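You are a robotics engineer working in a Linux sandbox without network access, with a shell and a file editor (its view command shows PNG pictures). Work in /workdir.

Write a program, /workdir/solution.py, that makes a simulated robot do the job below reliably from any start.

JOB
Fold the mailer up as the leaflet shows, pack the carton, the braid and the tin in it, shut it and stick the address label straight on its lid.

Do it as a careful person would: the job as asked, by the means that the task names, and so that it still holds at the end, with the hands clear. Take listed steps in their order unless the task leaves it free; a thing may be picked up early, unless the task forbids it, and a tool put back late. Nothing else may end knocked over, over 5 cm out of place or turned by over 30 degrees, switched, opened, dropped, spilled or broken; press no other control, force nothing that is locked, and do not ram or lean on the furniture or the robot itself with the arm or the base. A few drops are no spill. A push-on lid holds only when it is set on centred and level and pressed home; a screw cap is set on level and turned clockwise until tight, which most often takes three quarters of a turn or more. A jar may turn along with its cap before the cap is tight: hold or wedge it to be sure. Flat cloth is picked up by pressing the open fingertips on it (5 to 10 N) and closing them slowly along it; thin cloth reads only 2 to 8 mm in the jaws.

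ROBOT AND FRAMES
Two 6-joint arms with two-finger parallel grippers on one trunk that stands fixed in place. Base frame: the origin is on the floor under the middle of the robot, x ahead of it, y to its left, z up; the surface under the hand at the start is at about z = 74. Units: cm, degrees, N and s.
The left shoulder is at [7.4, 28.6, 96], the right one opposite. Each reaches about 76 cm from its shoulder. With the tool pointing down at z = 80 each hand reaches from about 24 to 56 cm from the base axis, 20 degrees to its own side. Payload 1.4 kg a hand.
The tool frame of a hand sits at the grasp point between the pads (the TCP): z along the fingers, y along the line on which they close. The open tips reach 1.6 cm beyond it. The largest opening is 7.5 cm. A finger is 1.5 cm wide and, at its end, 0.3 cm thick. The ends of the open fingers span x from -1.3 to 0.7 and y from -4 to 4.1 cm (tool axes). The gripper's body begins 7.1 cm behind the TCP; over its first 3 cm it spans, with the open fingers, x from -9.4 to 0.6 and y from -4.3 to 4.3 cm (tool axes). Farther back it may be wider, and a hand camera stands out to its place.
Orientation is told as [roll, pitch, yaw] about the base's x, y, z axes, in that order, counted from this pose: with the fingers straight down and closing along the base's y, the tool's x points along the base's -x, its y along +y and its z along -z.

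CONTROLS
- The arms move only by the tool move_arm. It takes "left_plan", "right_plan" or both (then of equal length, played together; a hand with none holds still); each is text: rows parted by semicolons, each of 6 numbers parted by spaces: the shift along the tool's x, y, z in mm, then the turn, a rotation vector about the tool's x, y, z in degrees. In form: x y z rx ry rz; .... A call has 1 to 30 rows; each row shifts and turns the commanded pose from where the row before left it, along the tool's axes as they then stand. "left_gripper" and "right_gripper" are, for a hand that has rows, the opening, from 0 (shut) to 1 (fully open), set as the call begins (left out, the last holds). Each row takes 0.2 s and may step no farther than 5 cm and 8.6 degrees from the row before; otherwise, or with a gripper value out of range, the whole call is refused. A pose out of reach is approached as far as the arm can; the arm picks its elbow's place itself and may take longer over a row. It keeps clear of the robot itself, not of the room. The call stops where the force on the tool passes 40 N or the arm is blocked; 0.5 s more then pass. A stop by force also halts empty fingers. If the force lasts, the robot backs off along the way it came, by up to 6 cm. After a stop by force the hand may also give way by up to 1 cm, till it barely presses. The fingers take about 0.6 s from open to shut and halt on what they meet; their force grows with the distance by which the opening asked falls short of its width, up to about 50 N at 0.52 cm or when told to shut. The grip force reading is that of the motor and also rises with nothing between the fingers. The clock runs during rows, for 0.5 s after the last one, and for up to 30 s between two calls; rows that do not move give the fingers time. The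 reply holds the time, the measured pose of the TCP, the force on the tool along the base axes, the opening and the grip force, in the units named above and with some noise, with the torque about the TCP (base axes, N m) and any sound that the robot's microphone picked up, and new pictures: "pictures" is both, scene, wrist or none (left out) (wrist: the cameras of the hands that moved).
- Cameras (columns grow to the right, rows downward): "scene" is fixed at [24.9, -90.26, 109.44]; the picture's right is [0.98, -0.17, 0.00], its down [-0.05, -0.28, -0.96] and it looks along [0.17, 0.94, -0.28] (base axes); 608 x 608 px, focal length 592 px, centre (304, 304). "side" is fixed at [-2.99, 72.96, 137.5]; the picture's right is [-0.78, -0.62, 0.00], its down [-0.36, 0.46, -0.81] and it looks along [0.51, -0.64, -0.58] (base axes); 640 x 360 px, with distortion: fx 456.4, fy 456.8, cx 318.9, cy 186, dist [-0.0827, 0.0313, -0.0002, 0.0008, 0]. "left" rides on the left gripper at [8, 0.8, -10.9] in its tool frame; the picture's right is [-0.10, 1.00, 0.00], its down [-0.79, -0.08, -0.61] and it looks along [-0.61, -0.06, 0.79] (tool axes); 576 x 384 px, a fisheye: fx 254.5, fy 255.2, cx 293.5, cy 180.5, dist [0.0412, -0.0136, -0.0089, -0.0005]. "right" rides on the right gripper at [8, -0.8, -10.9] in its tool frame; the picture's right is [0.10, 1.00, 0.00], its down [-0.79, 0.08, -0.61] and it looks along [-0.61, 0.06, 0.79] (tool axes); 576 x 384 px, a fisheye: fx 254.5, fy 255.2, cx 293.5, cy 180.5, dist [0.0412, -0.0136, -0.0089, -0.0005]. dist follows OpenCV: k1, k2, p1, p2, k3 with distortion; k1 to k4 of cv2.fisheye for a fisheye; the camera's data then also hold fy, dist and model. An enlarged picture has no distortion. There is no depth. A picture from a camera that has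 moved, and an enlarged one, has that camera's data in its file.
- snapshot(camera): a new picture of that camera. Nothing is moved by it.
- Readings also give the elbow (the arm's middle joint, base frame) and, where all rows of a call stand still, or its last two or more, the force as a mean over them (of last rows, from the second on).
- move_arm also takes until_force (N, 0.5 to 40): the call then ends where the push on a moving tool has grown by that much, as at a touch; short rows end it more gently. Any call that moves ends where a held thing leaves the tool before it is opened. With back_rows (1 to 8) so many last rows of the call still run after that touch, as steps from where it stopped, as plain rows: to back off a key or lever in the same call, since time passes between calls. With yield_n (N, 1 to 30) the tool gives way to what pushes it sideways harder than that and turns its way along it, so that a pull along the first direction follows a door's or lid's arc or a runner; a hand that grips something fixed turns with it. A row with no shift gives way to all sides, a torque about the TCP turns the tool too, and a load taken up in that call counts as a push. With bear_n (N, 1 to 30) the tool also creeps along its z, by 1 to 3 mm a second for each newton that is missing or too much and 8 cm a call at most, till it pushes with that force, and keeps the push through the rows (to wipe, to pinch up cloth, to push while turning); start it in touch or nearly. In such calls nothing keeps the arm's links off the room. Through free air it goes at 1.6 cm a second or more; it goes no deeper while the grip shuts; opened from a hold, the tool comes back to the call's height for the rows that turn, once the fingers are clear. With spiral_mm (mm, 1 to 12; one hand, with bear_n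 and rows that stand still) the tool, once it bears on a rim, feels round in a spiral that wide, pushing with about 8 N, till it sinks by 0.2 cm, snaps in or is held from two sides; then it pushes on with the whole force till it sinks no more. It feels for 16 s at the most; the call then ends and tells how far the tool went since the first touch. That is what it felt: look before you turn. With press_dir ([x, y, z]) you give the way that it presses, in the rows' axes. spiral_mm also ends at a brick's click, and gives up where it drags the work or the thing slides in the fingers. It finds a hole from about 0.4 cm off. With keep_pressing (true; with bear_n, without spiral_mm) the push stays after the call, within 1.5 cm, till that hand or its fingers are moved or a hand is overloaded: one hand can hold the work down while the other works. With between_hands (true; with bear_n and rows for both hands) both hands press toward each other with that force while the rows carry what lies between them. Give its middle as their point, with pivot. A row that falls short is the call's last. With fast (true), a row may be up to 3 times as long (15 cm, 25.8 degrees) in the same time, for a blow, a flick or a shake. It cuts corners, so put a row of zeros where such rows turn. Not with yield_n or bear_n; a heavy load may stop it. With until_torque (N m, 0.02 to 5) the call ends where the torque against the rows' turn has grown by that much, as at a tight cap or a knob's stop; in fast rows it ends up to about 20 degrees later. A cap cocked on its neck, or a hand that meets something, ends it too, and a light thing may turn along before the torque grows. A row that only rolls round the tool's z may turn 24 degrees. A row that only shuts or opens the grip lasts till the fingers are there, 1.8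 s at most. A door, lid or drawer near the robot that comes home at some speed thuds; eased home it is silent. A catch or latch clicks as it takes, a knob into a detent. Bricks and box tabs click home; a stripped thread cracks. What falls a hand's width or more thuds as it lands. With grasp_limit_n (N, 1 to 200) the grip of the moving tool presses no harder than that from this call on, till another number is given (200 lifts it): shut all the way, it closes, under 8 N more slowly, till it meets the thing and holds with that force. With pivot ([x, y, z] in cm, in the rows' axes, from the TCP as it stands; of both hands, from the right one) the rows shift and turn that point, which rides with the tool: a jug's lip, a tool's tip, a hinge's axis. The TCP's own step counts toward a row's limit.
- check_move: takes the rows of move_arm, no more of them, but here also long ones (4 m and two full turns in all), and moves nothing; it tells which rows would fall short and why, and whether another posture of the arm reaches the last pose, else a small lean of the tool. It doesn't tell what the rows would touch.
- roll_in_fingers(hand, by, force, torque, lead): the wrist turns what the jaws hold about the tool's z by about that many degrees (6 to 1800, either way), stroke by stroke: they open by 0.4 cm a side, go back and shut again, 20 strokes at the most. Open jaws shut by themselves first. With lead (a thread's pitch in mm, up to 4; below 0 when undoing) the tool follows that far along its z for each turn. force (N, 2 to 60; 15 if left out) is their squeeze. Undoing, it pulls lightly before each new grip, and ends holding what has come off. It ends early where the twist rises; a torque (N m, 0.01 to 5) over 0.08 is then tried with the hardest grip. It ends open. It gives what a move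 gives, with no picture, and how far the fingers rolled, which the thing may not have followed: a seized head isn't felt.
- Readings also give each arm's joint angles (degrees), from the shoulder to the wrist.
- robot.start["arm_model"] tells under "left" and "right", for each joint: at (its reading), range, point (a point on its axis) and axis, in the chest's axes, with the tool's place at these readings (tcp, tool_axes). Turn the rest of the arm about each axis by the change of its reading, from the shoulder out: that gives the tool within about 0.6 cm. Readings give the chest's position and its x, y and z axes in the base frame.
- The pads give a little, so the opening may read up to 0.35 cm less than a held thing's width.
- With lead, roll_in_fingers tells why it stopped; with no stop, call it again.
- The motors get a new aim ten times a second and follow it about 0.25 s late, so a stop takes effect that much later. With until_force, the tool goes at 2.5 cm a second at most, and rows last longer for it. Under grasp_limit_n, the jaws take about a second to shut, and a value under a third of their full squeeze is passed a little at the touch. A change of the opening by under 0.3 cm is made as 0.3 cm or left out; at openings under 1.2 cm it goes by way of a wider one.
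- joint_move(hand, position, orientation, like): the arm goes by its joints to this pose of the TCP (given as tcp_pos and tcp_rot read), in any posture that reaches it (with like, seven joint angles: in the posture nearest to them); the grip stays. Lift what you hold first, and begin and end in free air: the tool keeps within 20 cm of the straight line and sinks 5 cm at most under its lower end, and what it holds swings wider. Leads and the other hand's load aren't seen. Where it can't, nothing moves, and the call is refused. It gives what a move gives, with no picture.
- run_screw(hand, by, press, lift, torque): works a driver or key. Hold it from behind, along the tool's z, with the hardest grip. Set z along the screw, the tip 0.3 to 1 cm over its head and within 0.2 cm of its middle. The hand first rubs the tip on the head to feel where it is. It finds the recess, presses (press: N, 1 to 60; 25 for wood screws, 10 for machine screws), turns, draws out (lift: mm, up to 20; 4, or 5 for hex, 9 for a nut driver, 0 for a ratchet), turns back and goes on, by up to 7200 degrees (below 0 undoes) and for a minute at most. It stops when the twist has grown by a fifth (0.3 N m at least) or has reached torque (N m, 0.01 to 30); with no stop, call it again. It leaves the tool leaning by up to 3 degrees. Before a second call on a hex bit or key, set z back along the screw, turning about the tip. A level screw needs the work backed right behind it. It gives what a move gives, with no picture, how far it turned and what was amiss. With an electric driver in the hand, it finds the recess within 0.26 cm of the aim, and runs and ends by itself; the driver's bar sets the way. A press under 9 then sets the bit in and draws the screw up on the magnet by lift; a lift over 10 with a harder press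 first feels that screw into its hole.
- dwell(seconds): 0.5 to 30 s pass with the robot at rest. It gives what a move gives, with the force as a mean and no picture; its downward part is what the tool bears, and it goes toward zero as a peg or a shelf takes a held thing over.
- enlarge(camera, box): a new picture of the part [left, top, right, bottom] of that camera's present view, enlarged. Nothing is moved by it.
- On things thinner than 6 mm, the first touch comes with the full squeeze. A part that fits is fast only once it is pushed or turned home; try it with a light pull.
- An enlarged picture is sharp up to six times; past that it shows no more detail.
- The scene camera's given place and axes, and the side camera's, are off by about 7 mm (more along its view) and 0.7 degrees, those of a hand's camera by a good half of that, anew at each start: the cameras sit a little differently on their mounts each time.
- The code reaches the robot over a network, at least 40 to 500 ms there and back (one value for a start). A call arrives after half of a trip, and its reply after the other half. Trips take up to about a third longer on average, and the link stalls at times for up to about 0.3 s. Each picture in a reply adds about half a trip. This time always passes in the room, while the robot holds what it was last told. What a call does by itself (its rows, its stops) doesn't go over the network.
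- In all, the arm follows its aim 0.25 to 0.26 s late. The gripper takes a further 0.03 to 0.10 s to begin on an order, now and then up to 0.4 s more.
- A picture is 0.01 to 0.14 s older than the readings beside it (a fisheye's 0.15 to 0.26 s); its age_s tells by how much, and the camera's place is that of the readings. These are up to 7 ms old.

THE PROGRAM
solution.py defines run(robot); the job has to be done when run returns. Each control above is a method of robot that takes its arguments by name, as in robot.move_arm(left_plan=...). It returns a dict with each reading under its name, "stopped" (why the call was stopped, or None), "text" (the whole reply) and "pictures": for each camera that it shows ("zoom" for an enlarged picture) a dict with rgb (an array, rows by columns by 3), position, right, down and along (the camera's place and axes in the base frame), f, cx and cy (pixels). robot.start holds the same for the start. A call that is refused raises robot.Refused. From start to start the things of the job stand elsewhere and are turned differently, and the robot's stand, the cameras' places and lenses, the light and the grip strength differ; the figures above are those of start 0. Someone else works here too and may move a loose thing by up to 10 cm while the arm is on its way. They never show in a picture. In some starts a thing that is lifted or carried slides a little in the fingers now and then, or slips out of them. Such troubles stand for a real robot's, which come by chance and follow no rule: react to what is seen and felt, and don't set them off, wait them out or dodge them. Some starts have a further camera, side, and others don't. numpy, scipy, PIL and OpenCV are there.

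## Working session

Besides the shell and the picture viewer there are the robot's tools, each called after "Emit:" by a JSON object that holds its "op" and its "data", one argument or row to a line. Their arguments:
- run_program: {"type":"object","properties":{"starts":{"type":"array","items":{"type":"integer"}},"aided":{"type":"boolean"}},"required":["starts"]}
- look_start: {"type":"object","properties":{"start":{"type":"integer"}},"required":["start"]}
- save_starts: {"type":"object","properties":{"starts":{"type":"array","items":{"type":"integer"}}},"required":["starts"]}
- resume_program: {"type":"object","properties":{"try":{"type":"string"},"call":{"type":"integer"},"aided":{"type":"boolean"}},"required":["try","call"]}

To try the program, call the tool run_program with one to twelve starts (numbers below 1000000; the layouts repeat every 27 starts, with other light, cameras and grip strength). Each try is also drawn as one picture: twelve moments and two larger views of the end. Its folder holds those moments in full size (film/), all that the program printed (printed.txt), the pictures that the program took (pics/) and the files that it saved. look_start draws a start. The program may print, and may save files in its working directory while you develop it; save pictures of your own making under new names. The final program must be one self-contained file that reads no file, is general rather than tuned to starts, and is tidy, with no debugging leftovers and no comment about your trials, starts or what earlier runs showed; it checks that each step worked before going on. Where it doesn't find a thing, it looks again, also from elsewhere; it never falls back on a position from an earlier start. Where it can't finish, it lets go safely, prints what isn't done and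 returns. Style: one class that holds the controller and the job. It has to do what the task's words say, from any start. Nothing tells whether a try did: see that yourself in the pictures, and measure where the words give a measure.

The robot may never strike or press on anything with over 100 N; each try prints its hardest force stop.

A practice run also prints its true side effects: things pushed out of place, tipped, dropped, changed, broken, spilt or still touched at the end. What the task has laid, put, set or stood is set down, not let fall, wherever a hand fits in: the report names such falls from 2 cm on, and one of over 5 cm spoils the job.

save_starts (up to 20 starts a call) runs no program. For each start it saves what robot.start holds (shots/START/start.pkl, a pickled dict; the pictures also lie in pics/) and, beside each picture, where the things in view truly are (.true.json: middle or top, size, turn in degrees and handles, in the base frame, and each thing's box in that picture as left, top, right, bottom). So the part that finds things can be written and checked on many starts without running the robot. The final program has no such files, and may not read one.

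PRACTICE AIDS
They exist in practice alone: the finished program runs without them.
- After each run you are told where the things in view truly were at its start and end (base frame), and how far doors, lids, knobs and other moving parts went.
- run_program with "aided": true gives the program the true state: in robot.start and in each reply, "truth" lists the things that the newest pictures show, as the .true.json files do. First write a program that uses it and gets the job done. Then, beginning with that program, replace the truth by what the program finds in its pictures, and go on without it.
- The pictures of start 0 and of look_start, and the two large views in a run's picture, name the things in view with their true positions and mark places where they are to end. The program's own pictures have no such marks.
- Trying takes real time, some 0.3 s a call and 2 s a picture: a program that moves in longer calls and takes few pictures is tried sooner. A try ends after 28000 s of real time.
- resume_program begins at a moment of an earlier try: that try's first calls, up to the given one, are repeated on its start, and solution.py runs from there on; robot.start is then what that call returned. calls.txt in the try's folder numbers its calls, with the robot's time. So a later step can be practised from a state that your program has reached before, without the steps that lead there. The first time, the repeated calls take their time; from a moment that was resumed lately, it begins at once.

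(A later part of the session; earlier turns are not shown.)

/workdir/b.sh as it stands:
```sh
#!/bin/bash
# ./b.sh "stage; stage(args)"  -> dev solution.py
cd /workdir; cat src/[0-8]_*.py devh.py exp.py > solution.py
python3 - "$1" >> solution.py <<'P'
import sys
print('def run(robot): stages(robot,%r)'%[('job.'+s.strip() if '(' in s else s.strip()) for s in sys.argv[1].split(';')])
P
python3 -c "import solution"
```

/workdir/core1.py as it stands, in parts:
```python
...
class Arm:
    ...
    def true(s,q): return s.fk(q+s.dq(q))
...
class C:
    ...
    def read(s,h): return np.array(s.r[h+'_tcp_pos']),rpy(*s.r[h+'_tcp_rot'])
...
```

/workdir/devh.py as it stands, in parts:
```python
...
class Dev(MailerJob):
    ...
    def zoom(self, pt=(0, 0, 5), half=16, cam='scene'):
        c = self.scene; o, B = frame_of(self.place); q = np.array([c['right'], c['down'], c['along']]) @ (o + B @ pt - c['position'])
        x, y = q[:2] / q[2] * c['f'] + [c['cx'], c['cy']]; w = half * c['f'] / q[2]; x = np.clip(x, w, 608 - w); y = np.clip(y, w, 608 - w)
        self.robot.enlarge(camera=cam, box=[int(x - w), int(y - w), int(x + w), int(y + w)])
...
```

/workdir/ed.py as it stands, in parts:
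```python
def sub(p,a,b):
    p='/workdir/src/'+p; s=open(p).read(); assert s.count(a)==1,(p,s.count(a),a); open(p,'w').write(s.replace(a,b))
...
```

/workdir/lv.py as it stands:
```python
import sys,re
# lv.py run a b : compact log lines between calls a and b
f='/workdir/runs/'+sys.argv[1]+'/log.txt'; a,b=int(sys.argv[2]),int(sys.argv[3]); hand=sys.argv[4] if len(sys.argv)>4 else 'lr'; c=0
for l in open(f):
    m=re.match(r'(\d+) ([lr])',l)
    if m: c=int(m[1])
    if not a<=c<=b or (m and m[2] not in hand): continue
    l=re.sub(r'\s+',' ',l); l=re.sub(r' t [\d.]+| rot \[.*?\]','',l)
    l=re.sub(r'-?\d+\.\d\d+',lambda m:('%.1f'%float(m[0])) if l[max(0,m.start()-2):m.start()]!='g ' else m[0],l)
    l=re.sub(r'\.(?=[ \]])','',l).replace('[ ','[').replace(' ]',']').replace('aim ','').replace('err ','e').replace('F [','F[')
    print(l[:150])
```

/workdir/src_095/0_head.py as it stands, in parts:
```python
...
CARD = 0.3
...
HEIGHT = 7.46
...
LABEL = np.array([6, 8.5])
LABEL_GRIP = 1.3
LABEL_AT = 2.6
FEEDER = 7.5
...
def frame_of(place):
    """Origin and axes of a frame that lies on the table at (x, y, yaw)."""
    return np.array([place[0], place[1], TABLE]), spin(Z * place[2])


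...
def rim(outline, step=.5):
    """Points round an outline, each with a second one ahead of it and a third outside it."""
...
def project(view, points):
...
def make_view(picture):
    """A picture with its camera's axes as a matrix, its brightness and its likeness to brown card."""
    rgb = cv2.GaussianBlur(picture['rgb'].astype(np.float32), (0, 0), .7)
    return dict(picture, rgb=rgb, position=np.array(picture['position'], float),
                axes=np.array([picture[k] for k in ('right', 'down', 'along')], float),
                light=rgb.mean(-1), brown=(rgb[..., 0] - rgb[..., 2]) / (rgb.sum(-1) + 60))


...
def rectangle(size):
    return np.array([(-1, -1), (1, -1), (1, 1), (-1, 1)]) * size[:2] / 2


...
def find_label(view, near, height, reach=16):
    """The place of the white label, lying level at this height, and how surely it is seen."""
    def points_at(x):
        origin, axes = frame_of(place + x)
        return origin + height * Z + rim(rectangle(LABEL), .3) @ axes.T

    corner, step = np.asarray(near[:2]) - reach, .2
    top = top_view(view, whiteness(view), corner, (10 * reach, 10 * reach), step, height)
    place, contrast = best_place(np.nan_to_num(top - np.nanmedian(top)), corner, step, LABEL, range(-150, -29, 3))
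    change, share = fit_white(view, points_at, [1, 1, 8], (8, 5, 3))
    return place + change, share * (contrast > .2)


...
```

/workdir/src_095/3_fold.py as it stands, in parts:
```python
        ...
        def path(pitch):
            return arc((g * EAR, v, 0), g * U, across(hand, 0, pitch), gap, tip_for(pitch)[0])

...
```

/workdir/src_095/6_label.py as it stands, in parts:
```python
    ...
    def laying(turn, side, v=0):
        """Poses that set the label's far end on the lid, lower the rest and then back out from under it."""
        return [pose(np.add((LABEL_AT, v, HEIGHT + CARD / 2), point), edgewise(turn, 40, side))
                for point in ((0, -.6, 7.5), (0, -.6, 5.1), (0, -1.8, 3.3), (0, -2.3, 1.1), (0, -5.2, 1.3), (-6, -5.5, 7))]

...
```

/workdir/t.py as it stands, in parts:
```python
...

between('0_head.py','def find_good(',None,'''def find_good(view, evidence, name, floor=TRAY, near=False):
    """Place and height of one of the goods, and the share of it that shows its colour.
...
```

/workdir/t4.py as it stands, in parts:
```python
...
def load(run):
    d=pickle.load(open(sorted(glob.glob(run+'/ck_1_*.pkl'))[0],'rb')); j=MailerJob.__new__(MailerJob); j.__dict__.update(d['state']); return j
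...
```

View /workdir/v/m.png

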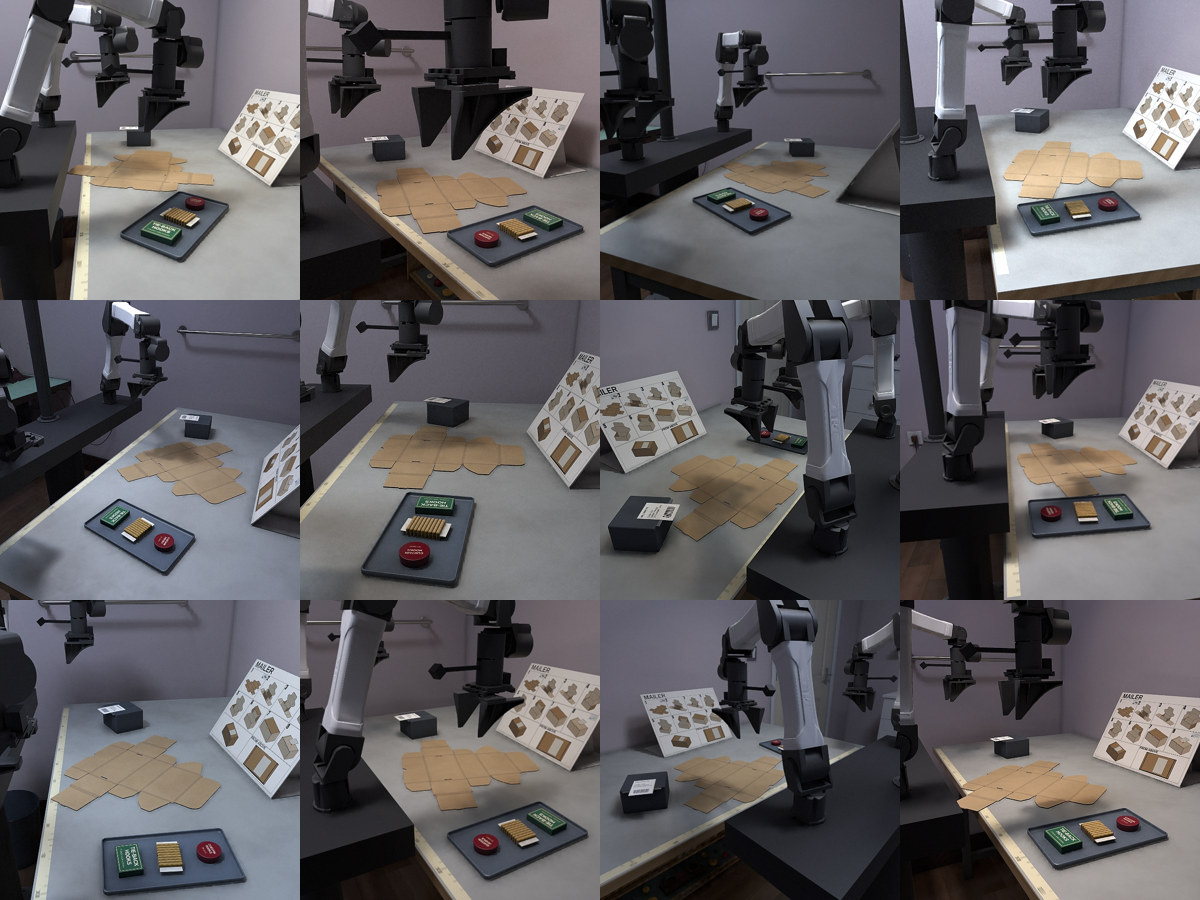

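```bash
cd /workdir; cat > solution.py <<'P'
def run(robot):
    x, y = (172, 263) if robot.start['pictures']['scene']['position'][1] > 0 else (460, 318)
    robot.enlarge(camera='scene', box=[x - 45, y - 45, x + 45, y + 45])
P
```

```text
(no output)
```

Emit:
{"op": "run_program", "data": {
  "starts": [6,1],
  "aided": true
}}

```text
start 6: the program ran to its end; ended at 0 s after 1 calls; force stops 0; side effects: none; picture: runs/097_start6/film.png
truly, at the start (base frame, cm): mailer middle [37.8, 10.0, 74.1], turned -97.0 degrees; carton middle [36.6, -29.6, 75.2], turned -86.0 degrees; mailer inside top [38.2, 9.9, 74.3], turned -97.0 degrees; braid middle [44.8, -29.5, 75.2], turned -93.0 degrees; tin middle [53.1, -29.4, 75.2], turned -81.0 degrees; address label middle [45.1, 37.5, 81.5], turned -62.0 degrees; mailer front wall middle [29.1, 11.1, 74.1], turned to -0.0 degrees (shut 90.0, open 0.0); mailer right inner wall middle [35.3, -10.7, 74.1], turned to 0.0 degrees (shut 90.0, open 0.0); mailer right front ear middle [27.8, -0.1, 74.1], turned to -0.0 degrees (shut 90.0, open 0.0); mailer left front ear middle [30.6, 22.2, 74.1], turned to -0.0 degrees (shut 90.0, open 0.0); mailer right outer wall middle [36.2, -2.9, 74.1], turned to -0.0 degrees (shut 90.0, open 0.0); mailer right wall top middle [35.7, -6.9, 74.1], turned to 0.0 degrees (shut 90.0, open 0.0); order tray middle [44.8, -29.5, 74.6], turned -89.0 degrees; mailer back wall middle [46.6, 8.9, 74.1], turned to -0.0 degrees (shut 90.0, open 0.0); mailer left outer wall middle [39.4, 22.9, 74.1], turned to -0.0 degrees (shut 90.0, open 0.0); mailer right back ear middle [45.0, -2.3, 74.1], turned to 0.0 degrees (shut 90.0, open 0.0)
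truly, at the end (base frame, cm): mailer middle [37.8, 10.0, 74.1], turned -97.0 degrees; carton middle [36.6, -29.6, 75.2], turned -86.0 degrees; mailer inside top [38.2, 9.9, 74.3], turned -97.0 degrees; braid middle [44.8, -29.5, 75.2], turned -93.0 degrees; tin middle [53.1, -29.4, 75.2], turned -81.0 degrees; address label middle [45.1, 37.5, 81.5], turned -62.0 degrees; mailer front wall middle [29.1, 11.1, 74.1], turned to -0.0 degrees (shut 90.0, open 0.0); mailer right inner wall middle [35.3, -10.7, 74.1], turned to 0.0 degrees (shut 90.0, open 0.0); mailer right front ear middle [27.8, -0.1, 74.1], turned to -0.0 degrees (shut 90.0, open 0.0); mailer left front ear middle [30.6, 22.2, 74.1], turned to -0.0 degrees (shut 90.0, open 0.0); mailer right outer wall middle [36.2, -2.9, 74.1], turned to -0.0 degrees (shut 90.0, open 0.0); mailer right wall top middle [35.7, -6.9, 74.1], turned to 0.0 degrees (shut 90.0, open 0.0); order tray middle [44.8, -29.5, 74.6], turned -89.0 degrees; mailer back wall middle [46.6, 8.9, 74.1], turned to -0.0 degrees (shut 90.0, open 0.0); mailer left outer wall middle [39.4, 22.9, 74.1], turned to -0.0 degrees (shut 90.0, open 0.0); mailer right back ear middle [45.0, -2.3, 74.1], turned to 0.0 degrees (shut 90.0, open 0.0)
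truly, parts that move: mailer front wall turns from 90 (shut) to 0 (open) degrees: -0 at the start, -0 to -0 on the way, -0 at the end; mailer right inner wall turns from 90 (shut) to 0 (open) degrees: 0 at the start, 0 to 0 on the way, 0 at the end; mailer right front ear turns from 90 (shut) to 0 (open) degrees: -0 at the start, -0 to -0 on the way, -0 at the end; mailer left front ear turns from 90 (shut) to 0 (open) degrees: -0 at the start, -0 to -0 on the way, -0 at the end; mailer right outer wall turns from 90 (shut) to 0 (open) degrees: -0 at the start, -0 to -0 on the way, -0 at the end; mailer right wall top turns from 90 (shut) to 0 (open) degrees: 0 at the start, 0 to 0 on the way, 0 at the end; mailer back wall turns from 90 (shut) to 0 (open) degrees: -0 at the start, -0 to -0 on the way, -0 at the end; mailer left outer wall turns from 90 (shut) to 0 (open) degrees: -0 at the start, -0 to -0 on the way, -0 at the end

start 1: the program ran to its end; ended at 0 s after 1 calls; force stops 0; side effects: none; picture: runs/097_start1/film.png
truly, at the start (base frame, cm): mailer middle [45.6, -3.5, 74.1], turned -109.0 degrees; carton middle [58.6, -35.9, 75.2], turned 93.0 degrees; mailer inside top [46.0, -3.6, 74.3], turned -109.0 degrees; braid middle [50.4, -36.0, 75.2], turned 86.0 degrees; tin middle [42.1, -36.0, 75.2], turned 98.0 degrees; address label middle [49.9, 39.5, 81.5], turned -106.0 degrees; mailer front wall middle [37.3, -0.7, 74.1], turned to 0.0 degrees (shut 90.0, open 0.0); mailer left front ear middle [41.1, 9.9, 74.1], turned to -0.0 degrees (shut 90.0, open 0.0); mailer right front ear middle [33.8, -11.4, 74.1], turned to -0.0 degrees (shut 90.0, open 0.0); mailer left outer wall middle [49.8, 8.8, 74.1], turned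 to -0.0 degrees (shut 90.0, open 0.0); mailer left wall top middle [51.1, 12.6, 74.1], turned to 0.0 degrees (shut 90.0, open 0.0); mailer right outer wall middle [41.5, -15.8, 74.1], turned to -0.0 degrees (shut 90.0, open 0.0); mailer left inner wall middle [52.3, 16.3, 74.1], turned to 0.0 degrees (shut 90.0, open 0.0); mailer right wall top middle [40.2, -19.6, 74.1], turned to 0.0 degrees (shut 90.0, open 0.0); mailer back wall middle [54.0, -6.3, 74.1], turned to -0.0 degrees (shut 90.0, open 0.0); mailer left back ear middle [57.5, 4.4, 74.1], turned to 0.0 degrees (shut 90.0, open 0.0)
truly, at the end (base frame, cm): mailer middle [45.6, -3.5, 74.1], turned -109.0 degrees; carton middle [58.6, -35.9, 75.2], turned 93.0 degrees; mailer inside top [46.0, -3.6, 74.3], turned -109.0 degrees; braid middle [50.4, -36.0, 75.2], turned 86.0 degrees; tin middle [42.1, -36.0, 75.2], turned 98.0 degrees; address label middle [49.9, 39.5, 81.5], turned -106.0 degrees; mailer front wall middle [37.3, -0.7, 74.1], turned to 0.0 degrees (shut 90.0, open 0.0); mailer left front ear middle [41.1, 9.9, 74.1], turned to -0.0 degrees (shut 90.0, open 0.0); mailer right front ear middle [33.8, -11.4, 74.1], turned to -0.0 degrees (shut 90.0, open 0.0); mailer left outer wall middle [49.8, 8.8, 74.1], turned to -0.0 degrees (shut 90.0, open 0.0); mailer left wall top middle [51.1, 12.6, 74.1], turned to 0.0 degrees (shut 90.0, open 0.0); mailer right outer wall middle [41.5, -15.8, 74.1], turned to -0.0 degrees (shut 90.0, open 0.0); mailer left inner wall middle [52.3, 16.3, 74.1], turned to 0.0 degrees (shut 90.0, open 0.0); mailer right wall top middle [40.2, -19.6, 74.1], turned to 0.0 degrees (shut 90.0, open 0.0); mailer back wall middle [54.0, -6.3, 74.1], turned to -0.0 degrees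 (shut 90.0, open 0.0); mailer left back ear middle [57.5, 4.4, 74.1], turned to 0.0 degrees (shut 90.0, open 0.0)
truly, parts that move: mailer front wall turns from 90 (shut) to 0 (open) degrees: 0 at the start, 0 to 0 on the way, 0 at the end; mailer left front ear turns from 90 (shut) to 0 (open) degrees: -0 at the start, -0 to -0 on the way, -0 at the end; mailer right front ear turns from 90 (shut) to 0 (open) degrees: -0 at the start, -0 to -0 on the way, -0 at the end; mailer left outer wall turns from 90 (shut) to 0 (open) degrees: -0 at the start, -0 to -0 on the way, -0 at the end; mailer left wall top turns from 90 (shut) to 0 (open) degrees: 0 at the start, 0 to 0 on the way, 0 at the end; mailer right outer wall turns from 90 (shut) to 0 (open) degrees: -0 at the start, -0 to -0 on the way, -0 at the end; mailer left inner wall turns from 90 (shut) to 0 (open) degrees: 0 at the start, 0 to 0 on the way, 0 at the end; mailer right wall top turns from 90 (shut) to 0 (open) degrees: 0 at the start, 0 to 0 on the way, 0 at the end
```

```bash
cd /workdir; ./b.sh "$(cat stages1.txt)"; python3 - <<'P'
import sys,glob
from PIL import Image
ims=[Image.open(f) for f in sorted(glob.glob('runs/097*/pics/*zoom.png'))]
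m=Image.new('RGB',(sum(i.width for i in ims),max(i.height for i in ims))); x=0
for i in ims: m.paste(i,(x,0)); x+=i.width
m.save('v/m.png')
P
```

```text
(no output)
```

View /workdir/v/m.png

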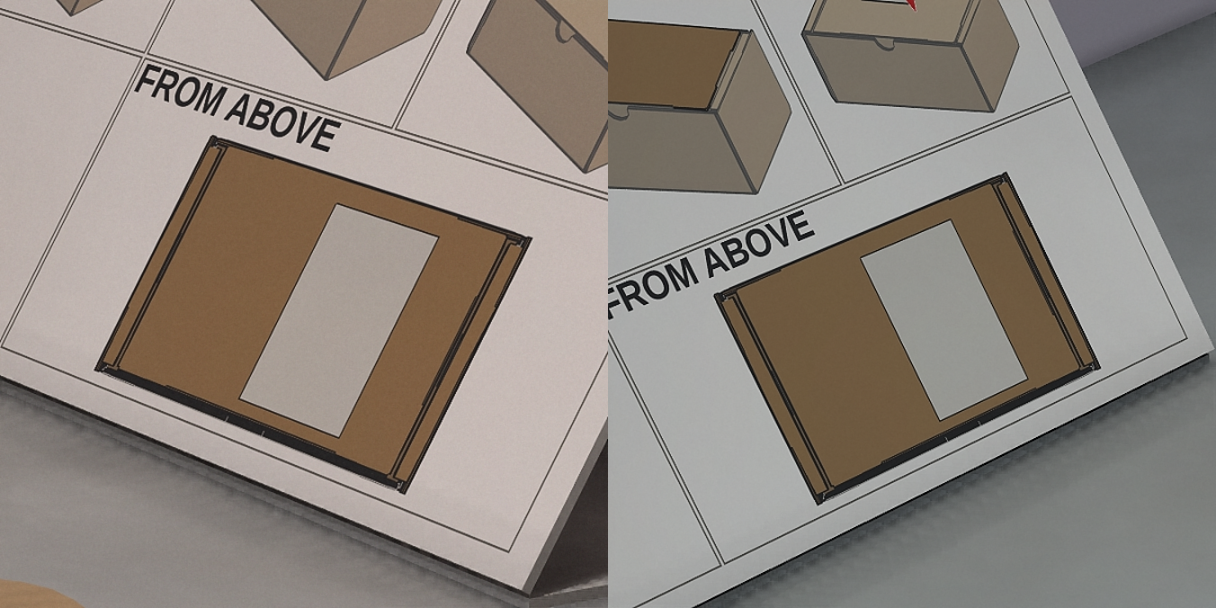

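```bash
cd /workdir; python3 - <<'P'
import cv2,numpy as np
B=np.float32([(-9.48,5.3),(9.48,5.3),(9.48,-5.3),(-9.48,-5.3)])
for box,lab in (([(213,136),(532,237),(405,494),(95,371)],[(337,204),(439,237),(339,438),(240,397)]),([(714,294),(1006,172),(1100,368),(819,504)],[(860,257),(951,219),(1028,379),(940,420)])):
    H=cv2.getPerspectiveTransform(np.float32(box),B); L=cv2.perspectiveTransform(np.float32(lab)[None],H)[0]; print(L.round(2),L.mean(0))
P
grep -h "== stuck" runs/09[025]*/log.txt | head -20; python3 - <<'P'
import numpy as np
for m,y,l in (((42,-5.5),-86,(42.6,-8.0)),((42.5,.3),-88,(43,-2.2)),((39.1,-8.8),-95,(39.5,-11.3)),((45.1,1.9),-106,(44.7,-.6)),((46.1,-6),-109,(45.3,-8.3)),((43.3,-1.7),-110,(43.3,-4.3))):
    z=(complex(*l)-complex(*m))*np.exp(-1j*np.radians(y)); print(round(z.real,2),round(z.imag,2))
P
```

```text
[[-0.97  4.22]
 [ 5.01  4.22]
 [ 4.99 -4.25]
 [-1.01 -4.16]] [2.0058618  0.00549674]
[[-1.    4.27]
 [ 5.02  4.25]
 [ 5.   -4.26]
 [-0.99 -4.22]] [2.0079677  0.01063704]
== stuck [ 42.76  -0.89 -82.22] 0.8541666666666666
== stuck [ 41.9    1.25 -85.31] 0.8953488372093024
== stuck [ 43.33  -1.19 -76.71] 0.84375
== stuck [ 45.74  -6.3  -83.38] 0.8863636363636364
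== stuck [ 44.24  -1.36 -80.47] 0.9156626506024096
== stuck [ 43.02  -1.71 -83.08] 0.9375
== stuck [ 46.01   2.08 -82.71] 0.9452054794520548
== stuck [  46.33   -9.32 -110.17] 1.0
== stuck [ 41.44  -2.06 -87.39] 0.875
== stuck [  42.31    0.27 -104.48] 0.847457627118644
== stuck [  42.82   -3.69 -109.84] 0.8
== stuck [ 42.74  -7.85 -86.17] 1.0
== stuck [  44.97   -7.76 -108.68] 0.5
== stuck [ 43.35  -1.75 -87.13] 0.90625
== stuck [  44.57   -0.24 -103.77] 0.9117647058823529
== stuck [  42.95   -3.71 -107.48] 0.75
== stuck [ 39.64 -11.15 -93.96] 0.8651685393258427
2.54 0.42
2.52 0.41
2.46 0.62
2.51 0.3
2.44 -0.01
2.44 0.89
```

```bash
cd /workdir; python3 - <<'P'
import pickle,glob,numpy as np,re
for d in sorted(glob.glob('runs/09[025]_*')):
    K=pickle.load(open(d+'/kept.pkl','rb')); T={t['name']:t for t in K[-1]['truth'] or []}
    log=open(d+'/log.txt').read()
    if '== stuck' not in log or 'address label' not in T or 'mailer' not in T: continue
    m,l=T['mailer'],T['address label']
    z=(complex(*l['centre'][:2])-complex(*m['centre'][:2]))*np.exp(-1j*np.radians(m['yaw']))
    p=K[-1]['place']; zz=(complex(*p[:2])-complex(*m['centre'][:2]))*np.exp(-1j*np.radians(m['yaw']))
    print(d[5:],'u %.2f v %.2f yaw %.0f'%(z.real,z.imag,l['yaw']-m['yaw']),l['centre'][2],l.get('tilt'),'place err %.2f %.2f %.1f'%(zz.real,zz.imag,p[2]-m['yaw']),re.findall(r'== held (.*)',log)[-1],re.findall(r'== plan \(.*?, (.*?), array',log)[-1])
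P
```

```text
090_start541 u 2.19 v 0.78 yaw 0 81.4 3 place err -1.08 0.19 0.7 [0.23 0.15 0.98] 8, 30, -1
090_start542 u 2.13 v 0.49 yaw 0 81.4 3 place err -0.61 0.78 1.6 [-0.11  0.7   1.  ] 8, 45, -1
090_start546 u 2.21 v 0.76 yaw 1 81.4 3 place err 0.41 0.77 -1.1 [ 0.28 -1.56  0.98] 0, 45, -1
090_start547 u 2.55 v 0.48 yaw 1 81.4 3 place err -0.12 0.15 1.3 [-0.03 -0.06  0.96] 8, 45, -1
090_start555 u 2.20 v 0.46 yaw 0 81.4 3 place err -0.38 -1.62 0.0 [ 0.37 -0.68  0.98] 0, 45, -1
090_start564 u 1.87 v 0.48 yaw 0 81.4 3 place err 0.47 0.19 -1.0 [0.1  0.07 0.98] 8, 30, -1
090_start565 u 2.05 v 0.92 yaw 0 81.4 3 place err 0.91 0.70 -2.0 [ 0.17 -0.1   1.  ] 0, 45, -1
090_start566 u 1.57 v 0.36 yaw 0 81.4 3 place err 0.32 0.64 -0.7 [0.05 0.42 0.98] 0, 45, 1
092_start581 u 2.41 v 0.32 yaw 0 81.4 3 place err -0.01 0.11 -0.8 [-0.09 -0.83  0.97] 0, 45, -1
092_start585 u 2.54 v 0.21 yaw 0 81.4 3 place err -0.00 -0.04 -0.3 [-0.21  0.13  0.98] 0, 45, 1
092_start586 u 2.43 v 0.93 yaw 0 81.4 3 place err 0.12 0.25 -0.6 [-0.48 -0.48  0.98] 0, 45, 1
095_start605 u 2.54 v 0.42 yaw 0 81.4 3 place err 0.11 -0.03 -0.4 [-0.11 -0.26  0.98] 0, 45, -1
095_start607 u 2.44 v -0.01 yaw -1 81.4 3 place err 0.22 0.10 -0.2 [-0.56 -0.32  1.  ] 0, 45, 1
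095_start609 u 2.52 v 0.41 yaw 0 81.4 3 place err 0.10 0.02 0.5 [-0.19  0.97  0.98] 0, 45, -1
095_start612 u 2.51 v 0.30 yaw 1 81.4 3 place err -0.02 -0.08 0.4 [-0.25  0.15  1.  ] 0, 45, 1
095_start613 u 2.44 v 0.89 yaw 1 81.4 3 place err 0.16 0.21 -0.5 [-0.48 -1.56  0.98] 0, 45, 1
095_start616 u 2.46 v 0.62 yaw 0 81.4 3 place err 0.25 0.16 0.5 [-0.3  -0.58  0.98] 0, 45, -1
```

```bash
cd /workdir; export OMP_NUM_THREADS=1 OPENBLAS_NUM_THREADS=1; cat > t8.py <<'P'
import sys,pickle
exec(open('solution.py').read())
ims=[]
for run in sys.argv[1:]:
    K=pickle.load(open('runs/'+run+'/kept.pkl','rb')); log=open('runs/'+run+'/log.txt').read()
    c0=int(re.search(r'== stick_label from call (\d+)',log)[1])
    L=[k for k in K if k['call']>c0 and k['hand']=='left'][1:2]+[K[-1]]
    for k in L:
        v=dict(make_view(dict(k,right=k['axes'][0],down=k['axes'][1],along=k['axes'][2])))
        T={t['name']:t for t in k['truth']}; t=T['address label']; h=FEEDER if k['hand']=='left' else HEIGHT+CARD/2
        place,share=find_label(v,np.array(t['centre'][:2]+[0]),h,12)
        print(run,k['call'],place,round(share,2),t['centre'],t['yaw'])
        o,a=frame_of(place); P=project(v,(o+h*Z+rim(rectangle(LABEL),.3)@a.T)[:,0]); c=P.mean(0).astype(int)
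        im=cv2.resize(k['rgb'][...,::-1].copy(),None,fx=2,fy=2)
        for p in P: cv2.circle(im,tuple(np.int32(p*2+.5)),1,(0,255,0),-1)
        im=cv2.copyMakeBorder(im,200,200,200,200,0); ims.append(im[2*c[1]+20:2*c[1]+380,2*c[0]+50:2*c[0]+350])
cv2.imwrite('v/m.png',np.vstack([np.hstack(ims[i::2]) for i in (0,1)]))
P
python3 t8.py 095_start607 095_start612 092_start585 095_start613
```

```text
095_start607 369 [  41.76   35.96 -122.65] 0.5 [41.6, 35.9, 81.5] -123.0
095_start607 409 [  44.87   -7.56 -105.97] 0.42 [45.3, -8.3, 81.4] -110.0
095_start612 342 [ 40.66  51.51 -98.9 ] 0.5 [40.7, 51.5, 81.5] -99.0
095_start612 382 [  44.57   -0.24 -103.77] 0.91 [44.7, -0.6, 81.4] -105.0
092_start585 352 [ 40.73  51.6  -99.03] 0.5 [40.7, 51.5, 81.5] -99.0
092_start585 392 [  42.31    0.27 -104.48] 0.85 [43.0, -0.5, 81.4] -106.0
095_start613 347 [  48.81   35.74 -124.35] 1.0 [48.8, 35.8, 81.5] -124.0
095_start613 388 [  42.95   -3.71 -107.49] 0.74 [43.3, -4.3, 81.4] -109.0
```

View /workdir/v/m.png

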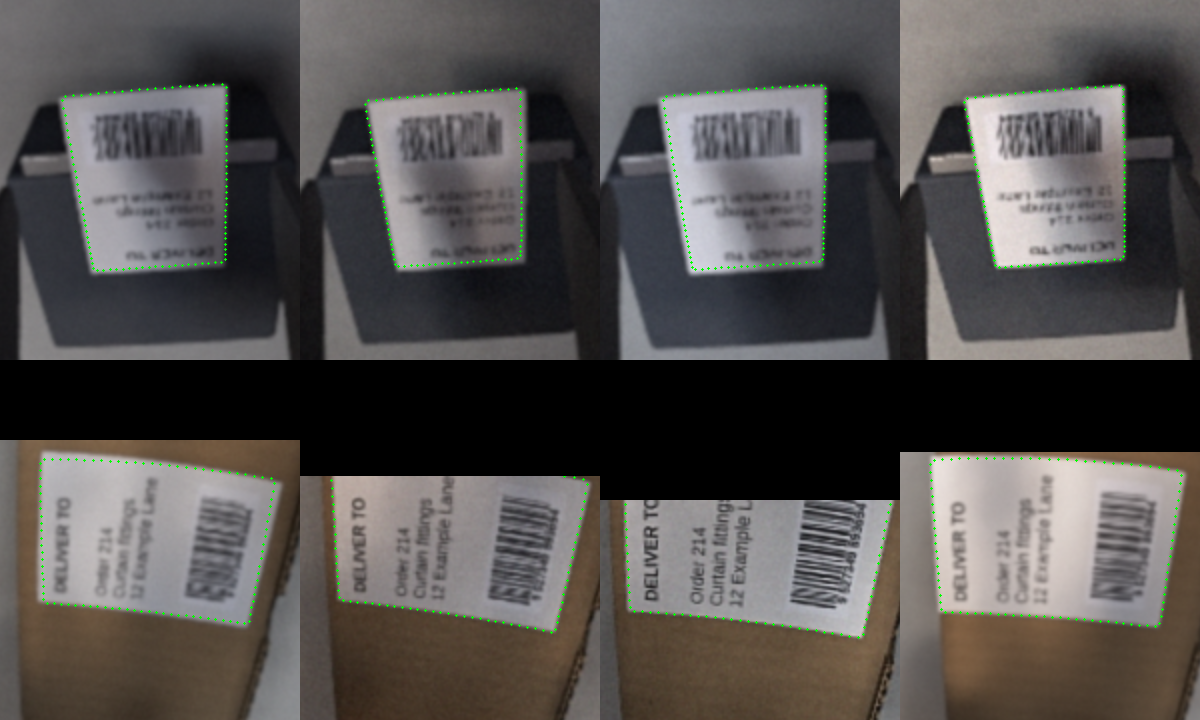

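```bash
cd /workdir; export OMP_NUM_THREADS=1 OPENBLAS_NUM_THREADS=1; python3 - <<'P'
from ed import *
sub('0_head.py','''        origin, axes = frame_of(place + x)
        return origin + height * Z + rim''','''        origin, axes = frame_of(place + x[:3])
        return origin + (height + x[3]) * Z + rim''')
sub('0_head.py','''[1, 1, 8], (8, 5, 3))
    return place + change, share''','''[1, 1, 8, .4], (8, 5, 3))
    return place + change[:3], share''')
sub('0_head.py','LABEL_AT = 2.6','LABEL_AT = 2.1')
sub('6_label.py','''((0, -.6, 7.5), (0, -.6, 5.1), (0, -1.8, 3.3), (0, -2.3, 1.1), (0, -5.2, 1.3), (-6, -5.5, 7))''','''((0, -.95, 7.5), (0, -.95, 5.1), (0, -2.15, 3.3), (0, -2.65, 1.1), (0, -5.55, 1.3), (-6, -5.8, 7))''')
P
./b.sh "$(cat stages1.txt)"; python3 t8.py 095_start607 095_start612 092_start585 095_start613 095_start605 095_start609 095_start616 092_start586
```

```text
095_start607 369 [  41.52   36.03 -122.8 ] 1.0 [41.6, 35.9, 81.5] -123.0
095_start607 409 [  44.77   -7.8  -108.45] 1.0 [45.3, -8.3, 81.4] -110.0
095_start612 342 [ 40.39  51.68 -99.03] 1.0 [40.7, 51.5, 81.5] -99.0
095_start612 382 [  44.52   -0.33 -104.26] 0.97 [44.7, -0.6, 81.4] -105.0
092_start585 352 [ 40.43  51.55 -99.11] 1.0 [40.7, 51.5, 81.5] -99.0
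092_start585 392 [  42.28    0.15 -104.71] 1.0 [43.0, -0.5, 81.4] -106.0
095_start613 347 [  48.72   35.81 -124.41] 1.0 [48.8, 35.8, 81.5] -124.0
095_start613 388 [  42.89   -3.81 -108.35] 0.83 [43.3, -4.3, 81.4] -109.0
095_start605 405 [ 48.53  30.33 -83.05] 1.0 [48.8, 30.5, 81.5] -83.0
095_start605 436 [ 42.74  -7.86 -86.13] 1.0 [42.6, -8.0, 81.4] -86.0
095_start609 337 [ 50.27  43.89 -75.68] 1.0 [50.3, 43.8, 81.5] -76.0
095_start609 368 [ 43.34  -1.76 -87.22] 0.9 [43.0, -2.2, 81.4] -88.0
095_start616 374 [ 44.07  24.43 -58.23] 1.0 [44.3, 24.7, 81.5] -58.0
095_start616 405 [ 39.64 -11.16 -94.06] 0.87 [39.5, -11.3, 81.4] -95.0
092_start586 392 [  48.73   35.76 -124.38] 1.0 [48.8, 35.8, 81.5] -124.0
092_start586 432 [  42.79   -3.82 -110.16] 0.98 [43.5, -4.3, 81.4] -111.0
```

```bash
cd /workdir; python3 lv.py 095_start605 162 213 r | cut -c1-130; grep -n "click" runs/095_start605/log.txt | cut -c1-200
```

```text
163 r [7.9 0.4 8.0] e[0.2 0.3 0.1] F[4 -3 2] g 5.37 0.0 
164 r [7.2 0.4 6.9] e[-0.0 0.3 0.3] F[4 -3 2] g 5.37 0.0 
165 r [7 0.4 1.6] e[-0.2 0.4 0.4] F[0 -0 3] g 5.37 0.7 
 T 166 fw=86.7 lbe=91.6 lfe=94.4 rbe=93.2 rfe=94.5 riw=44.3 row=90.4 rwt=98.5 [[39.4, -0.1, 74.1], -92.0, 0] 
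167 r [8.1 0.4 1.5] e[0.1 0.4 0.2] F[1 -2 1] g 2.82 3.8 
168 r [8.8 0.4 1.5] e[0.1 0.3 0.2] F[1 -2 3] g 0.88 27.5 
 T 169 lbe=91.8 lfe=94.4 rbe=89.6 rfe=89.6 riw=109.4 row=90.0 rwt=70.7 [[39.4, -0.1, 74.1], -92.0, 0] 
170 r [9.2 1.8 2.6] e[0.1 -0.1 0.0] F[1 0 -2] g 1.97 0.2 
171 r [9.2 1.8 2.2] e[-0.0 0.0 0.2] F[-1 0 5] g 1.97 0.6 
172 r [9.2 1.8 1.9] e[-0 0.1 0.4] F[4 -6 12] g 2.01 1.0 
173 r [9.2 1.8 2.4] e[0.1 0.0 -0.0] F[-0 -0 16] g 1.97 0.3 
== press r 18 up 0.7 felt 16 in 3 
174 r [9.2 1.8 2.4] e[-0.0 0.0 -0.0] F[-0 1 15] g 0.88 29.4 
175 r [9.2 1.8 2.5] e[-0.2 0.1 -0.1] F[-3 1 10] g 1.94 0.1 
176 r [9.2 1.8 2.4] e[0.1 0.1 -0.1] F[0 0 15] g 0.88 31.4 
177 r [9.2 1.8 2.5] e[-0.3 0.1 -0.1] F[-2 2 10] g 1.97 0.0 
178 r [9.2 1.8 2.4] e[0.1 0.1 -0.0] F[0 -3 13] g 0.88 28.5 
179 r [9.2 1.8 2.5] e[-0.2 0.1 -0.1] F[-2 -0 9] g 1.94 0.1 
180 r [9.2 1.8 2.4] e[-0 0.0 -0.1] F[1 -2 10] g 0.85 39.7 
181 r [9.2 1.8 2.5] e[-0.2 0.0 -0.1] F[-1 -1 9] g 1.94 0.3 
182 r [9.2 1.8 2.5] e[-0.0 0.0 0.1] F[0 -1 2] g 1.97 0.1 
183 r [9.2 0.3 10.9] e[-0.1 0.0 -0.1] F[1 0 -2] g 2.96 0.1 
184 r [8.8 0 8.8] e[0.0 -0.0 0.3] F[1 -1 2] g 0.0 44.9 
185 r [8.8 0 7.9] e[-0.1 0.0 0.2] F[0 1 2] g 0.0 44.8 
186 r [8.8 0 7.6] e[-0 -0 0.2] F[1 -0 2] g 0.0 44.4 
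187 r [8.8 0 7.3] e[0.1 0 0.5] F[-1 0 8] g 0.0 45.0 
188 r [8.8 0 7.6] e[0.3 -0.3 -0.2] F[-1 -1 25] g 0.0 44.2 
== press r 22 up -0.1 felt 25 in 4 
189 r [13 -1.5 13] e[-0.1 -0.1 0.1] F[-1 3 -0] g 0.0 44.5 
190 r [19.6 0.4 6.3] e[0.1 0.1 0.1] F[0 -0 2] g 7.48 0.1 
191 r [7.0 0.4 6.5] e[0.1 -0.0 -0.0] F[1 -3 3] g 7.48 0.1 
192 r [7.3 0.4 7.0] e[0.3 -0.1 -0.3] F[1 3 -1] g 5.51 0.6 
193 r [7.2 0.4 6.9] e[0.3 -0.1 -0.1] F[4 -3 0] g 5.51 0.2 
194 r [7 0.4 1.6] e[0.1 0.1 0.1] F[1 -2 2] g 5.41 0.2 
 T 195 fw=86.5 lbe=92.1 lfe=94.4 rbe=89.2 rfe=89.3 riw=78.8 row=87.2 rwt=65.4 [[39.3, -0.1, 74.1], -93.0, 0] 
196 r [8.1 0.4 1.5] e[0.0 0.1 0.1] F[-3 3 0] g 2.92 0.6 
197 r [8.8 0.4 1.5] e[0.2 0.1 0.1] F[2 -1 0] g 0.85 39.9 
 T 198 lbe=92.1 lfe=94.4 rbe=89.5 rfe=89.5 riw=108.9 row=90.0 rwt=71.2 [[39.3, -0.1, 74.2], -93.0, 0] 
199 r [9.2 1.8 2.6] e[0.1 -0.1 -0.1] F[-2 3 -2] g 1.94 0.0 
200 r [9.2 1.8 2.2] e[0.0 0.0 0.1] F[1 -2 4] g 1.97 0.3 
201 r [9.2 1.8 1.9] e[0.0 0.1 0.4] F[4 -5 12] g 1.97 1.2 
202 r [9.2 1.8 2.4] e[0.1 0 -0.1] F[3 -2 20] g 1.97 0.6 
== press r 18 up 0.7 felt 20 in 3 
203 r [9.2 1.8 2.4] e[-0.1 -0.0 -0.1] F[3 -1 18] g 0.88 27.3 
204 r [9.2 1.8 2.5] e[-0.1 0.0 -0.3] F[-0 1 8] g 1.97 0.0 click 
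205 r [9.2 1.8 2.5] e[-0.1 0.1 0.1] F[-2 2 -3] g 2.01 0.2 
206 r [9.2 0.3 11.0] e[-0.1 0.2 -0.1] F[-0 1 -2] g 2.99 0.0 
207 r [8.8 0 8.8] e[0.1 0.2 0.1] F[1 -1 1] g 0.1 0.0 
208 r [8.8 0 7.9] e[0.1 0.0 0.1] F[1 -1 1] g 0.1 0.0 
209 r [8.8 0 7.6] e[0.1 0.1 0.1] F[3 -3 2] g 0.1 0.0 
210 r [8.8 0 7.3] e[0.1 0.1 0.3] F[2 -2 6] g 0.1 0.3 
211 r [8.8 0 7.0] e[0.2 0.1 0.6] F[-2 0 13] g 0.1 0.1 
212 r [8.8 0 7.5] e[0.4 -0.2 -0.3] F[-1 -2 25] g 0.07 0.1 
== press r 22 up -0.1 felt 25 in 5 
213 r [13 -1.5 13] e[-0.0 -0.0 -0.0] F[-2 4 0] g 0.1 0.1 
== change_hands from call 214 real 745 
302:204 r t 399.9 aim [9.2  1.76 2.47] err [-0.15  0.03 -0.35] rot [-0.1  0.7  0. ] F [-0.  1.  8.] g 1.97 0.0  click
393:277 l t 529.0 aim [-9.2   1.76  2.56] err [ 0.14 -0.17 -0.35] rot [ 0.2 -1.   0.3] F [2. 3. 7.] g 1.97 0.0  click
```

```bash
cd /workdir; cat > ls2.py <<'P'
import re,sys,glob
for d in sorted(sum((glob.glob('runs/%s_*'%a) for a in sys.argv[1:]),[])):
    L=open(d+'/log.txt').read().split('\n'); out=[]
    for i,l in enumerate(L):
        m=re.match(r'== press (\w) (18|2[01]) up (\S+) felt (\S+)',l)
        if m and re.search(r'aim \[ ?-?9\.2',L[i-1]):
            s='%s(%s,%s:'%(m[1],m[3],m[4])
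            for x in L[i+1:]:
                k=re.match(r'\d+ (\w) t \S+ aim \[(.*?)\].*F \[(.*?)\] g (\S+) (\S+)',x)
                if k and k[1]==m[1]:
                    if float(k[2].split()[2])>9: s+='|'
                    elif '|' not in s: s+=' %d'%float(k[3].split()[2])
                    if 'click' in x: s+='*'
                if x.startswith('== press'): break
            out.append(s+')')
    print(d[5:],' '.join(out))
P
python3 ls2.py 089 090 092 095
```

```text
089_start304 r(0.47,19: 14 9* -2|) l(0.56,18: 19 14 18 14 17 14 17 11* -2|)
089_start333 r(0.52,18: 19 15 20 16 15 12 20 12 0|) r(0.72,16: 15 9 14 10 15 9 12 11 -2|) r(0.72,19: 14 7* -3|) l(0.64,15: 18 13 18 14 20 15 16 9* -2|)
089_start366 r(0.50,21: 18 14 17 15 20 15 16 16 1|) r(0.52,19: 19 20 21 16 16* 15 1|) l(0.59,19: 16 16 21 10* 0|)
089_start394 r(0.52,21: 20 14 21 16 23 12* -2|) l(0.46,16: 0|)
089_start422 r(0.80,17: 14 8* -2|) l(0.72,15: 16 11 14 9 13 8 12 10 -3|) l(0.59,17: 15 8* -2|)
089_start450 r(0.86,19: 17 11* -2|) l(0.69,15: 17 13 13 11 15 11 15 12 -2|) l(0.64,21: 18 11* -2|)
089_start478 r(0.57,20: 21 15 18 13 17 14 15 12 -2|) r(0.70,17: 13 13 17 10* -3|) l(0.54,21: 24 17 23 20 23 19 22 13* -1|)
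089_start507 r(0.82,18: 16 9* -2|) l(0.65,22: 20 10* -1|)
090_start541 r(0.55,21: 23 13* -1|) l(0.84,19: 22 13 17 14 13 12 14 9* -2|)
090_start542 r(0.19,20: 0|) l(0.79,16: 11 10 12 7 12 8* -2|)
090_start546 r(0.54,22: 21 16 19 11* -3|) l(0.65,14: 13 8 14 11 13 9* -3|)
090_start547 r(0.74,18: 13 8* -2|) l(0.50,19: 17 11* -3|)
090_start555 r(0.58,19: 20 16 22 20 24 19 24 16 2|) r(0.53,19: 21 18 23 18 20 16 22 17 2|) r(0.52,17: 20 15 22 19 24 17 22 17 6|) r(0.53,18: 22 15 22 18 19 15 17* 15 1|) l(0.68,18: 16 13 10* 9 -2|)
090_start564 r(0.57,18: 21 18 23 17 24 16 23 12* -2|) l(0.65,18: 14 9* -4|)
090_start565 r(0.59,19: 16 12* -2|) l(0.47,17: -1|)
090_start566 r(0.39,20: 22 17 21 10* -3|) l(0.55,20: 20 14* -1|)
092_start578 
092_start581 r(0.65,20: 22 16 18 9* 1|) l(0.80,20: 18 10* 0|)
092_start582 
092_start585 r(0.87,18: 17 10* -1|) l(0.75,15: 14 7* -1|)
092_start586 r(0.80,19: 16 11 15 11 15 12 18 12 -1|) r(0.78,20: 22 10* -2|) l(0.78,15: 14 7 10 11 9 8 14 8 -1|) l(0.49,17: -2|)
092_start589 
095_start605 r(0.71,16: 15 10 15 10 13 9 10 9 2|) r(0.73,20: 18 8* -3|) l(0.79,16: 13 11 14 11 15 10 13 9 -1|) l(0.82,17: 9 7* -3|)
095_start607 r(0.93,20: 15 12 15 16 16 13 15 13 1|) r(0.89,16: 15 12 15 14 19 9* -3|) l(0.69,21: 18 13* -1|)
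095_start609 r(0.93,19: 16 9* -2|) l(0.79,18: 14 10* -2|)
095_start612 r(0.80,18: 16 15 16 14 18 10* -2|) l(0.79,15: 14 6* -1|)
095_start613 r(1.10,18: 14 11 10* 7 -4|) l(0.34,18: 0|)
095_start616 r(0.85,22: 24 15 21 14 18 13 18 12 -1|) r(0.70,21: 19 13 16 15 18 13 17 7* -2|) l(0.94,17: 13 9* -2|)
```

```bash
cd /workdir; python3 - <<'P'
import pickle,glob,numpy as np,re,json,os
for d in sorted(glob.glob('runs/0[89]*')):
    if not os.path.exists(d+'/kept.pkl'): continue
    try: K=pickle.load(open(d+'/kept.pkl','rb'))
    except Exception: continue
    last={}; ev=[]
    st=int(d.split('start')[1])%27
    for t in json.load(open(glob.glob(f'shots/{st}/pics/*scene.true.json')[0])): last[t['name']]=(0,np.array(t['centre'])) if 'centre' in t else None
    for k in K:
        for t in k['truth'] or []:
            n=t['name']
            if n in('carton','braid','tin','order tray','label feeder','mailer') and 'centre' in t:
                c=np.array(t['centre'])
                if last.get(n) and np.linalg.norm(c-last[n][1])>2 and (n!='mailer') and (n in('order tray','label feeder') or c[1]<-18): ev.append('%s@%d-%d %s'%(n,last[n][0],k['call'],(c-last[n][1]).round(1)))
                last[n]=(k['call'],c)
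    if ev: print(d[5:],ev)
P
grep -h -A0 -E "^[0-9]+ [lr] .*aim \[ *-?5.8 " runs/09[05]*/log.txt | grep -oE "g [0-9.]+ [0-9.]+" | tr '\n' ';'; echo;  grep -h -E "^[0-9]+ r .*aim \[ *9\. +0.4 +3\. *\]" runs/09[05]*/log.txt | grep -oE "g [0-9.]+ [0-9.]+" | tr '\n' ';'; python3 lv.py 095_start605 99 130
```

```text
g 4.0 0.1;g 0.86 60.1;g 4.0 0.0;g 0.87 58.5;g 4.0 0.1;g 0.87 56.5;g 3.99 0.0;g 0.87 54.8;g 4.01 0.0;g 0.87 51.9;g 4.0 0.0;g 0.86 56.4;g 3.99 0.0;g 0.88 55.2;g 4.0 0.1;g 0.88 52.0;g 3.98 0.0;g 0.88 58.0;g 4.0 0.1;g 0.86 50.1;g 4.0 0.0;g 0.87 51.6;g 4.0 0.1;g 0.86 57.6;g 4.01 0.1;g 0.88 57.3;g 4.0 0.2;g 0.88 60.4;99 l [-4 2.5 8.9] e[0.1 -0.1 -0.1] F[-0 0 -1] g 0.0 40.9 
 T 100 fw=90.9 lbe=92.9 lfe=-26.0 rbe=93.2 rfe=-26.0 [[38.1, -0.8, 74.1], -93.0, 0] 
 T 101 fw=90.9 lbe=92.9 lfe=-26.0 rbe=93.2 rfe=-26.0 [[38.1, -0.8, 74.1], -93.0, 0] 
== loc 0 [38.0 -1.0 -92.7] {'front': 90} 
== agree 0.9 
== loc 0 [38.0 -1.0 -92.7] {'front': 90} 
== agree 0.9 
102 l [-18 -3 14] e[-0.0 0.1 -0.1] F[1 4 -0] g 0.0 40.9 
103 l [-14 -8 14] e[-0.0 0.1 -0.0] F[1 3 1] g 0.0 41.1 
== job.crease_front_ear('left') from call 104 real 289 
105 r [3.5 -5.7 10.6] e[0.2 0.1 0.1] F[3 -3 0] g 3.98 0.0 
105 l [-12.3 -11.6 10.6] e[-0.0 0.1 -0.0] F[2 4 0] g 4.79 0.1 
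106 r [3.5 -5.4 4.1] e[0.1 0.2 0.2] F[0 -0 3] g 3.98 0.0 
107 r [3.5 -5.4 4.1] e[-0.0 0.2 0.2] F[-1 2 2] g 0.24 37.8 
108 r [3.5 -5.4 4.1] e[0.1 0.1 0.0] F[2 -1 17] g 0.24 38.2 
108 l [-12.3 -11.6 2.5] e[0.2 0.0 0.1] F[-1 1 2] g 4.79 0.1 
109 l [-7.1 -5.3 2.6] e[-0.4 0.1 -0.2] F[-2 5 -2] g 4.79 1.0 
110 l [-6.3 -5.3 2.6] e[-0.1 0.4 0.0] F[-0 1 1] g 1.67 0.1 
112 l [-11.1 -4.8 10.6] e[-0.1 0.1 -0.1] F[0 2 -2] g 4.79 0.1 
113 r [3.5 -5.4 4.1] e[-0.2 0.2 0.2] F[2 -3 2] g 0.24 38.7 
114 r [3.5 -5.7 10.6] e[-0.1 0.1 0.1] F[2 -0 -2] g 3.03 0.0 
 T 115 fw=86.8 lbe=92.9 lfe=94.5 rbe=93.2 rfe=-25.9 [[38.4, -0.8, 74.2], -93.0, 0] 
 T 116 fw=86.8 lbe=92.9 lfe=94.5 rbe=93.2 rfe=-25.9 [[38.4, -0.8, 74.2], -93.0, 0] 
== loc 0 [38.3 -0.7 -92.8] {'front': 86, 'left front ear': 98} 
== agree 0.9 
== job.crease_front_ear('right') from call 117 real 340 
118 l [-3.5 -5.7 10.6] e[0.0 -0.1 0.1] F[-2 -3 0] g 3.98 0.0 
118 r [12.3 -11.6 10.6] e[-0.3 0.1 0.1] F[-0 2 -1] g 4.83 0.0 
119 l [-3.5 -5.4 4.1] e[0.2 -0.0 0.1] F[0 -0 2] g 3.98 0.1 
120 l [-3.5 -5.4 4.1] e[0.1 0.0 0.1] F[0 -1 2] g 0.24 35.7 
121 l [-3.5 -5.4 4.1] e[-0.0 -0.1 -0.1] F[-1 -4 12] g 0.24 36.1 
121 r [12.3 -11.6 2.5] e[-0.0 -0.0 0.2] F[0 -1 1] g 4.83 0.0 
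122 r [7.1 -5.3 2.6] e[0.3 0.1 -0.1] F[2 2 2] g 4.83 0.2 
123 r [6.3 -5.3 2.6] e[0.2 0.4 0] F[3 -2 4] g 1.33 0.0 
125 r [11.1 -4.8 10.6] e[0.1 0.2 -0.1] F[-1 0 -2] g 4.83 0.0 
126 l [-3.5 -5.4 4.1] e[0.2 -0.0 0.1] F[-0 -1 1] g 0.24 36.0 
127 l [-3.5 -5.7 10.6] e[0.2 -0.0 -0.1] F[-0 1 -2] g 3.03 0.1 
 T 128 fw=86.6 lbe=92.8 lfe=94.5 rbe=93.1 rfe=95.8 [[38.5, -0.7, 74.2], -93.0, 0] 
 T 129 fw=86.6 lbe=92.8 lfe=94.5 rbe=93.1 rfe=95.8 [[38.5, -0.7, 74.2], -93.0, 0] 
== loc 0 [38.3 -0.8 -92.3] {'front': 86, 'right front ear': 104} 
== agree 1.0 
== raise_back_wall from call 130 real 391 Traceback (most recent call last):
  File "<stdin>", line 8, in <module>
TypeError: string indices must be integers, not 'str'
```

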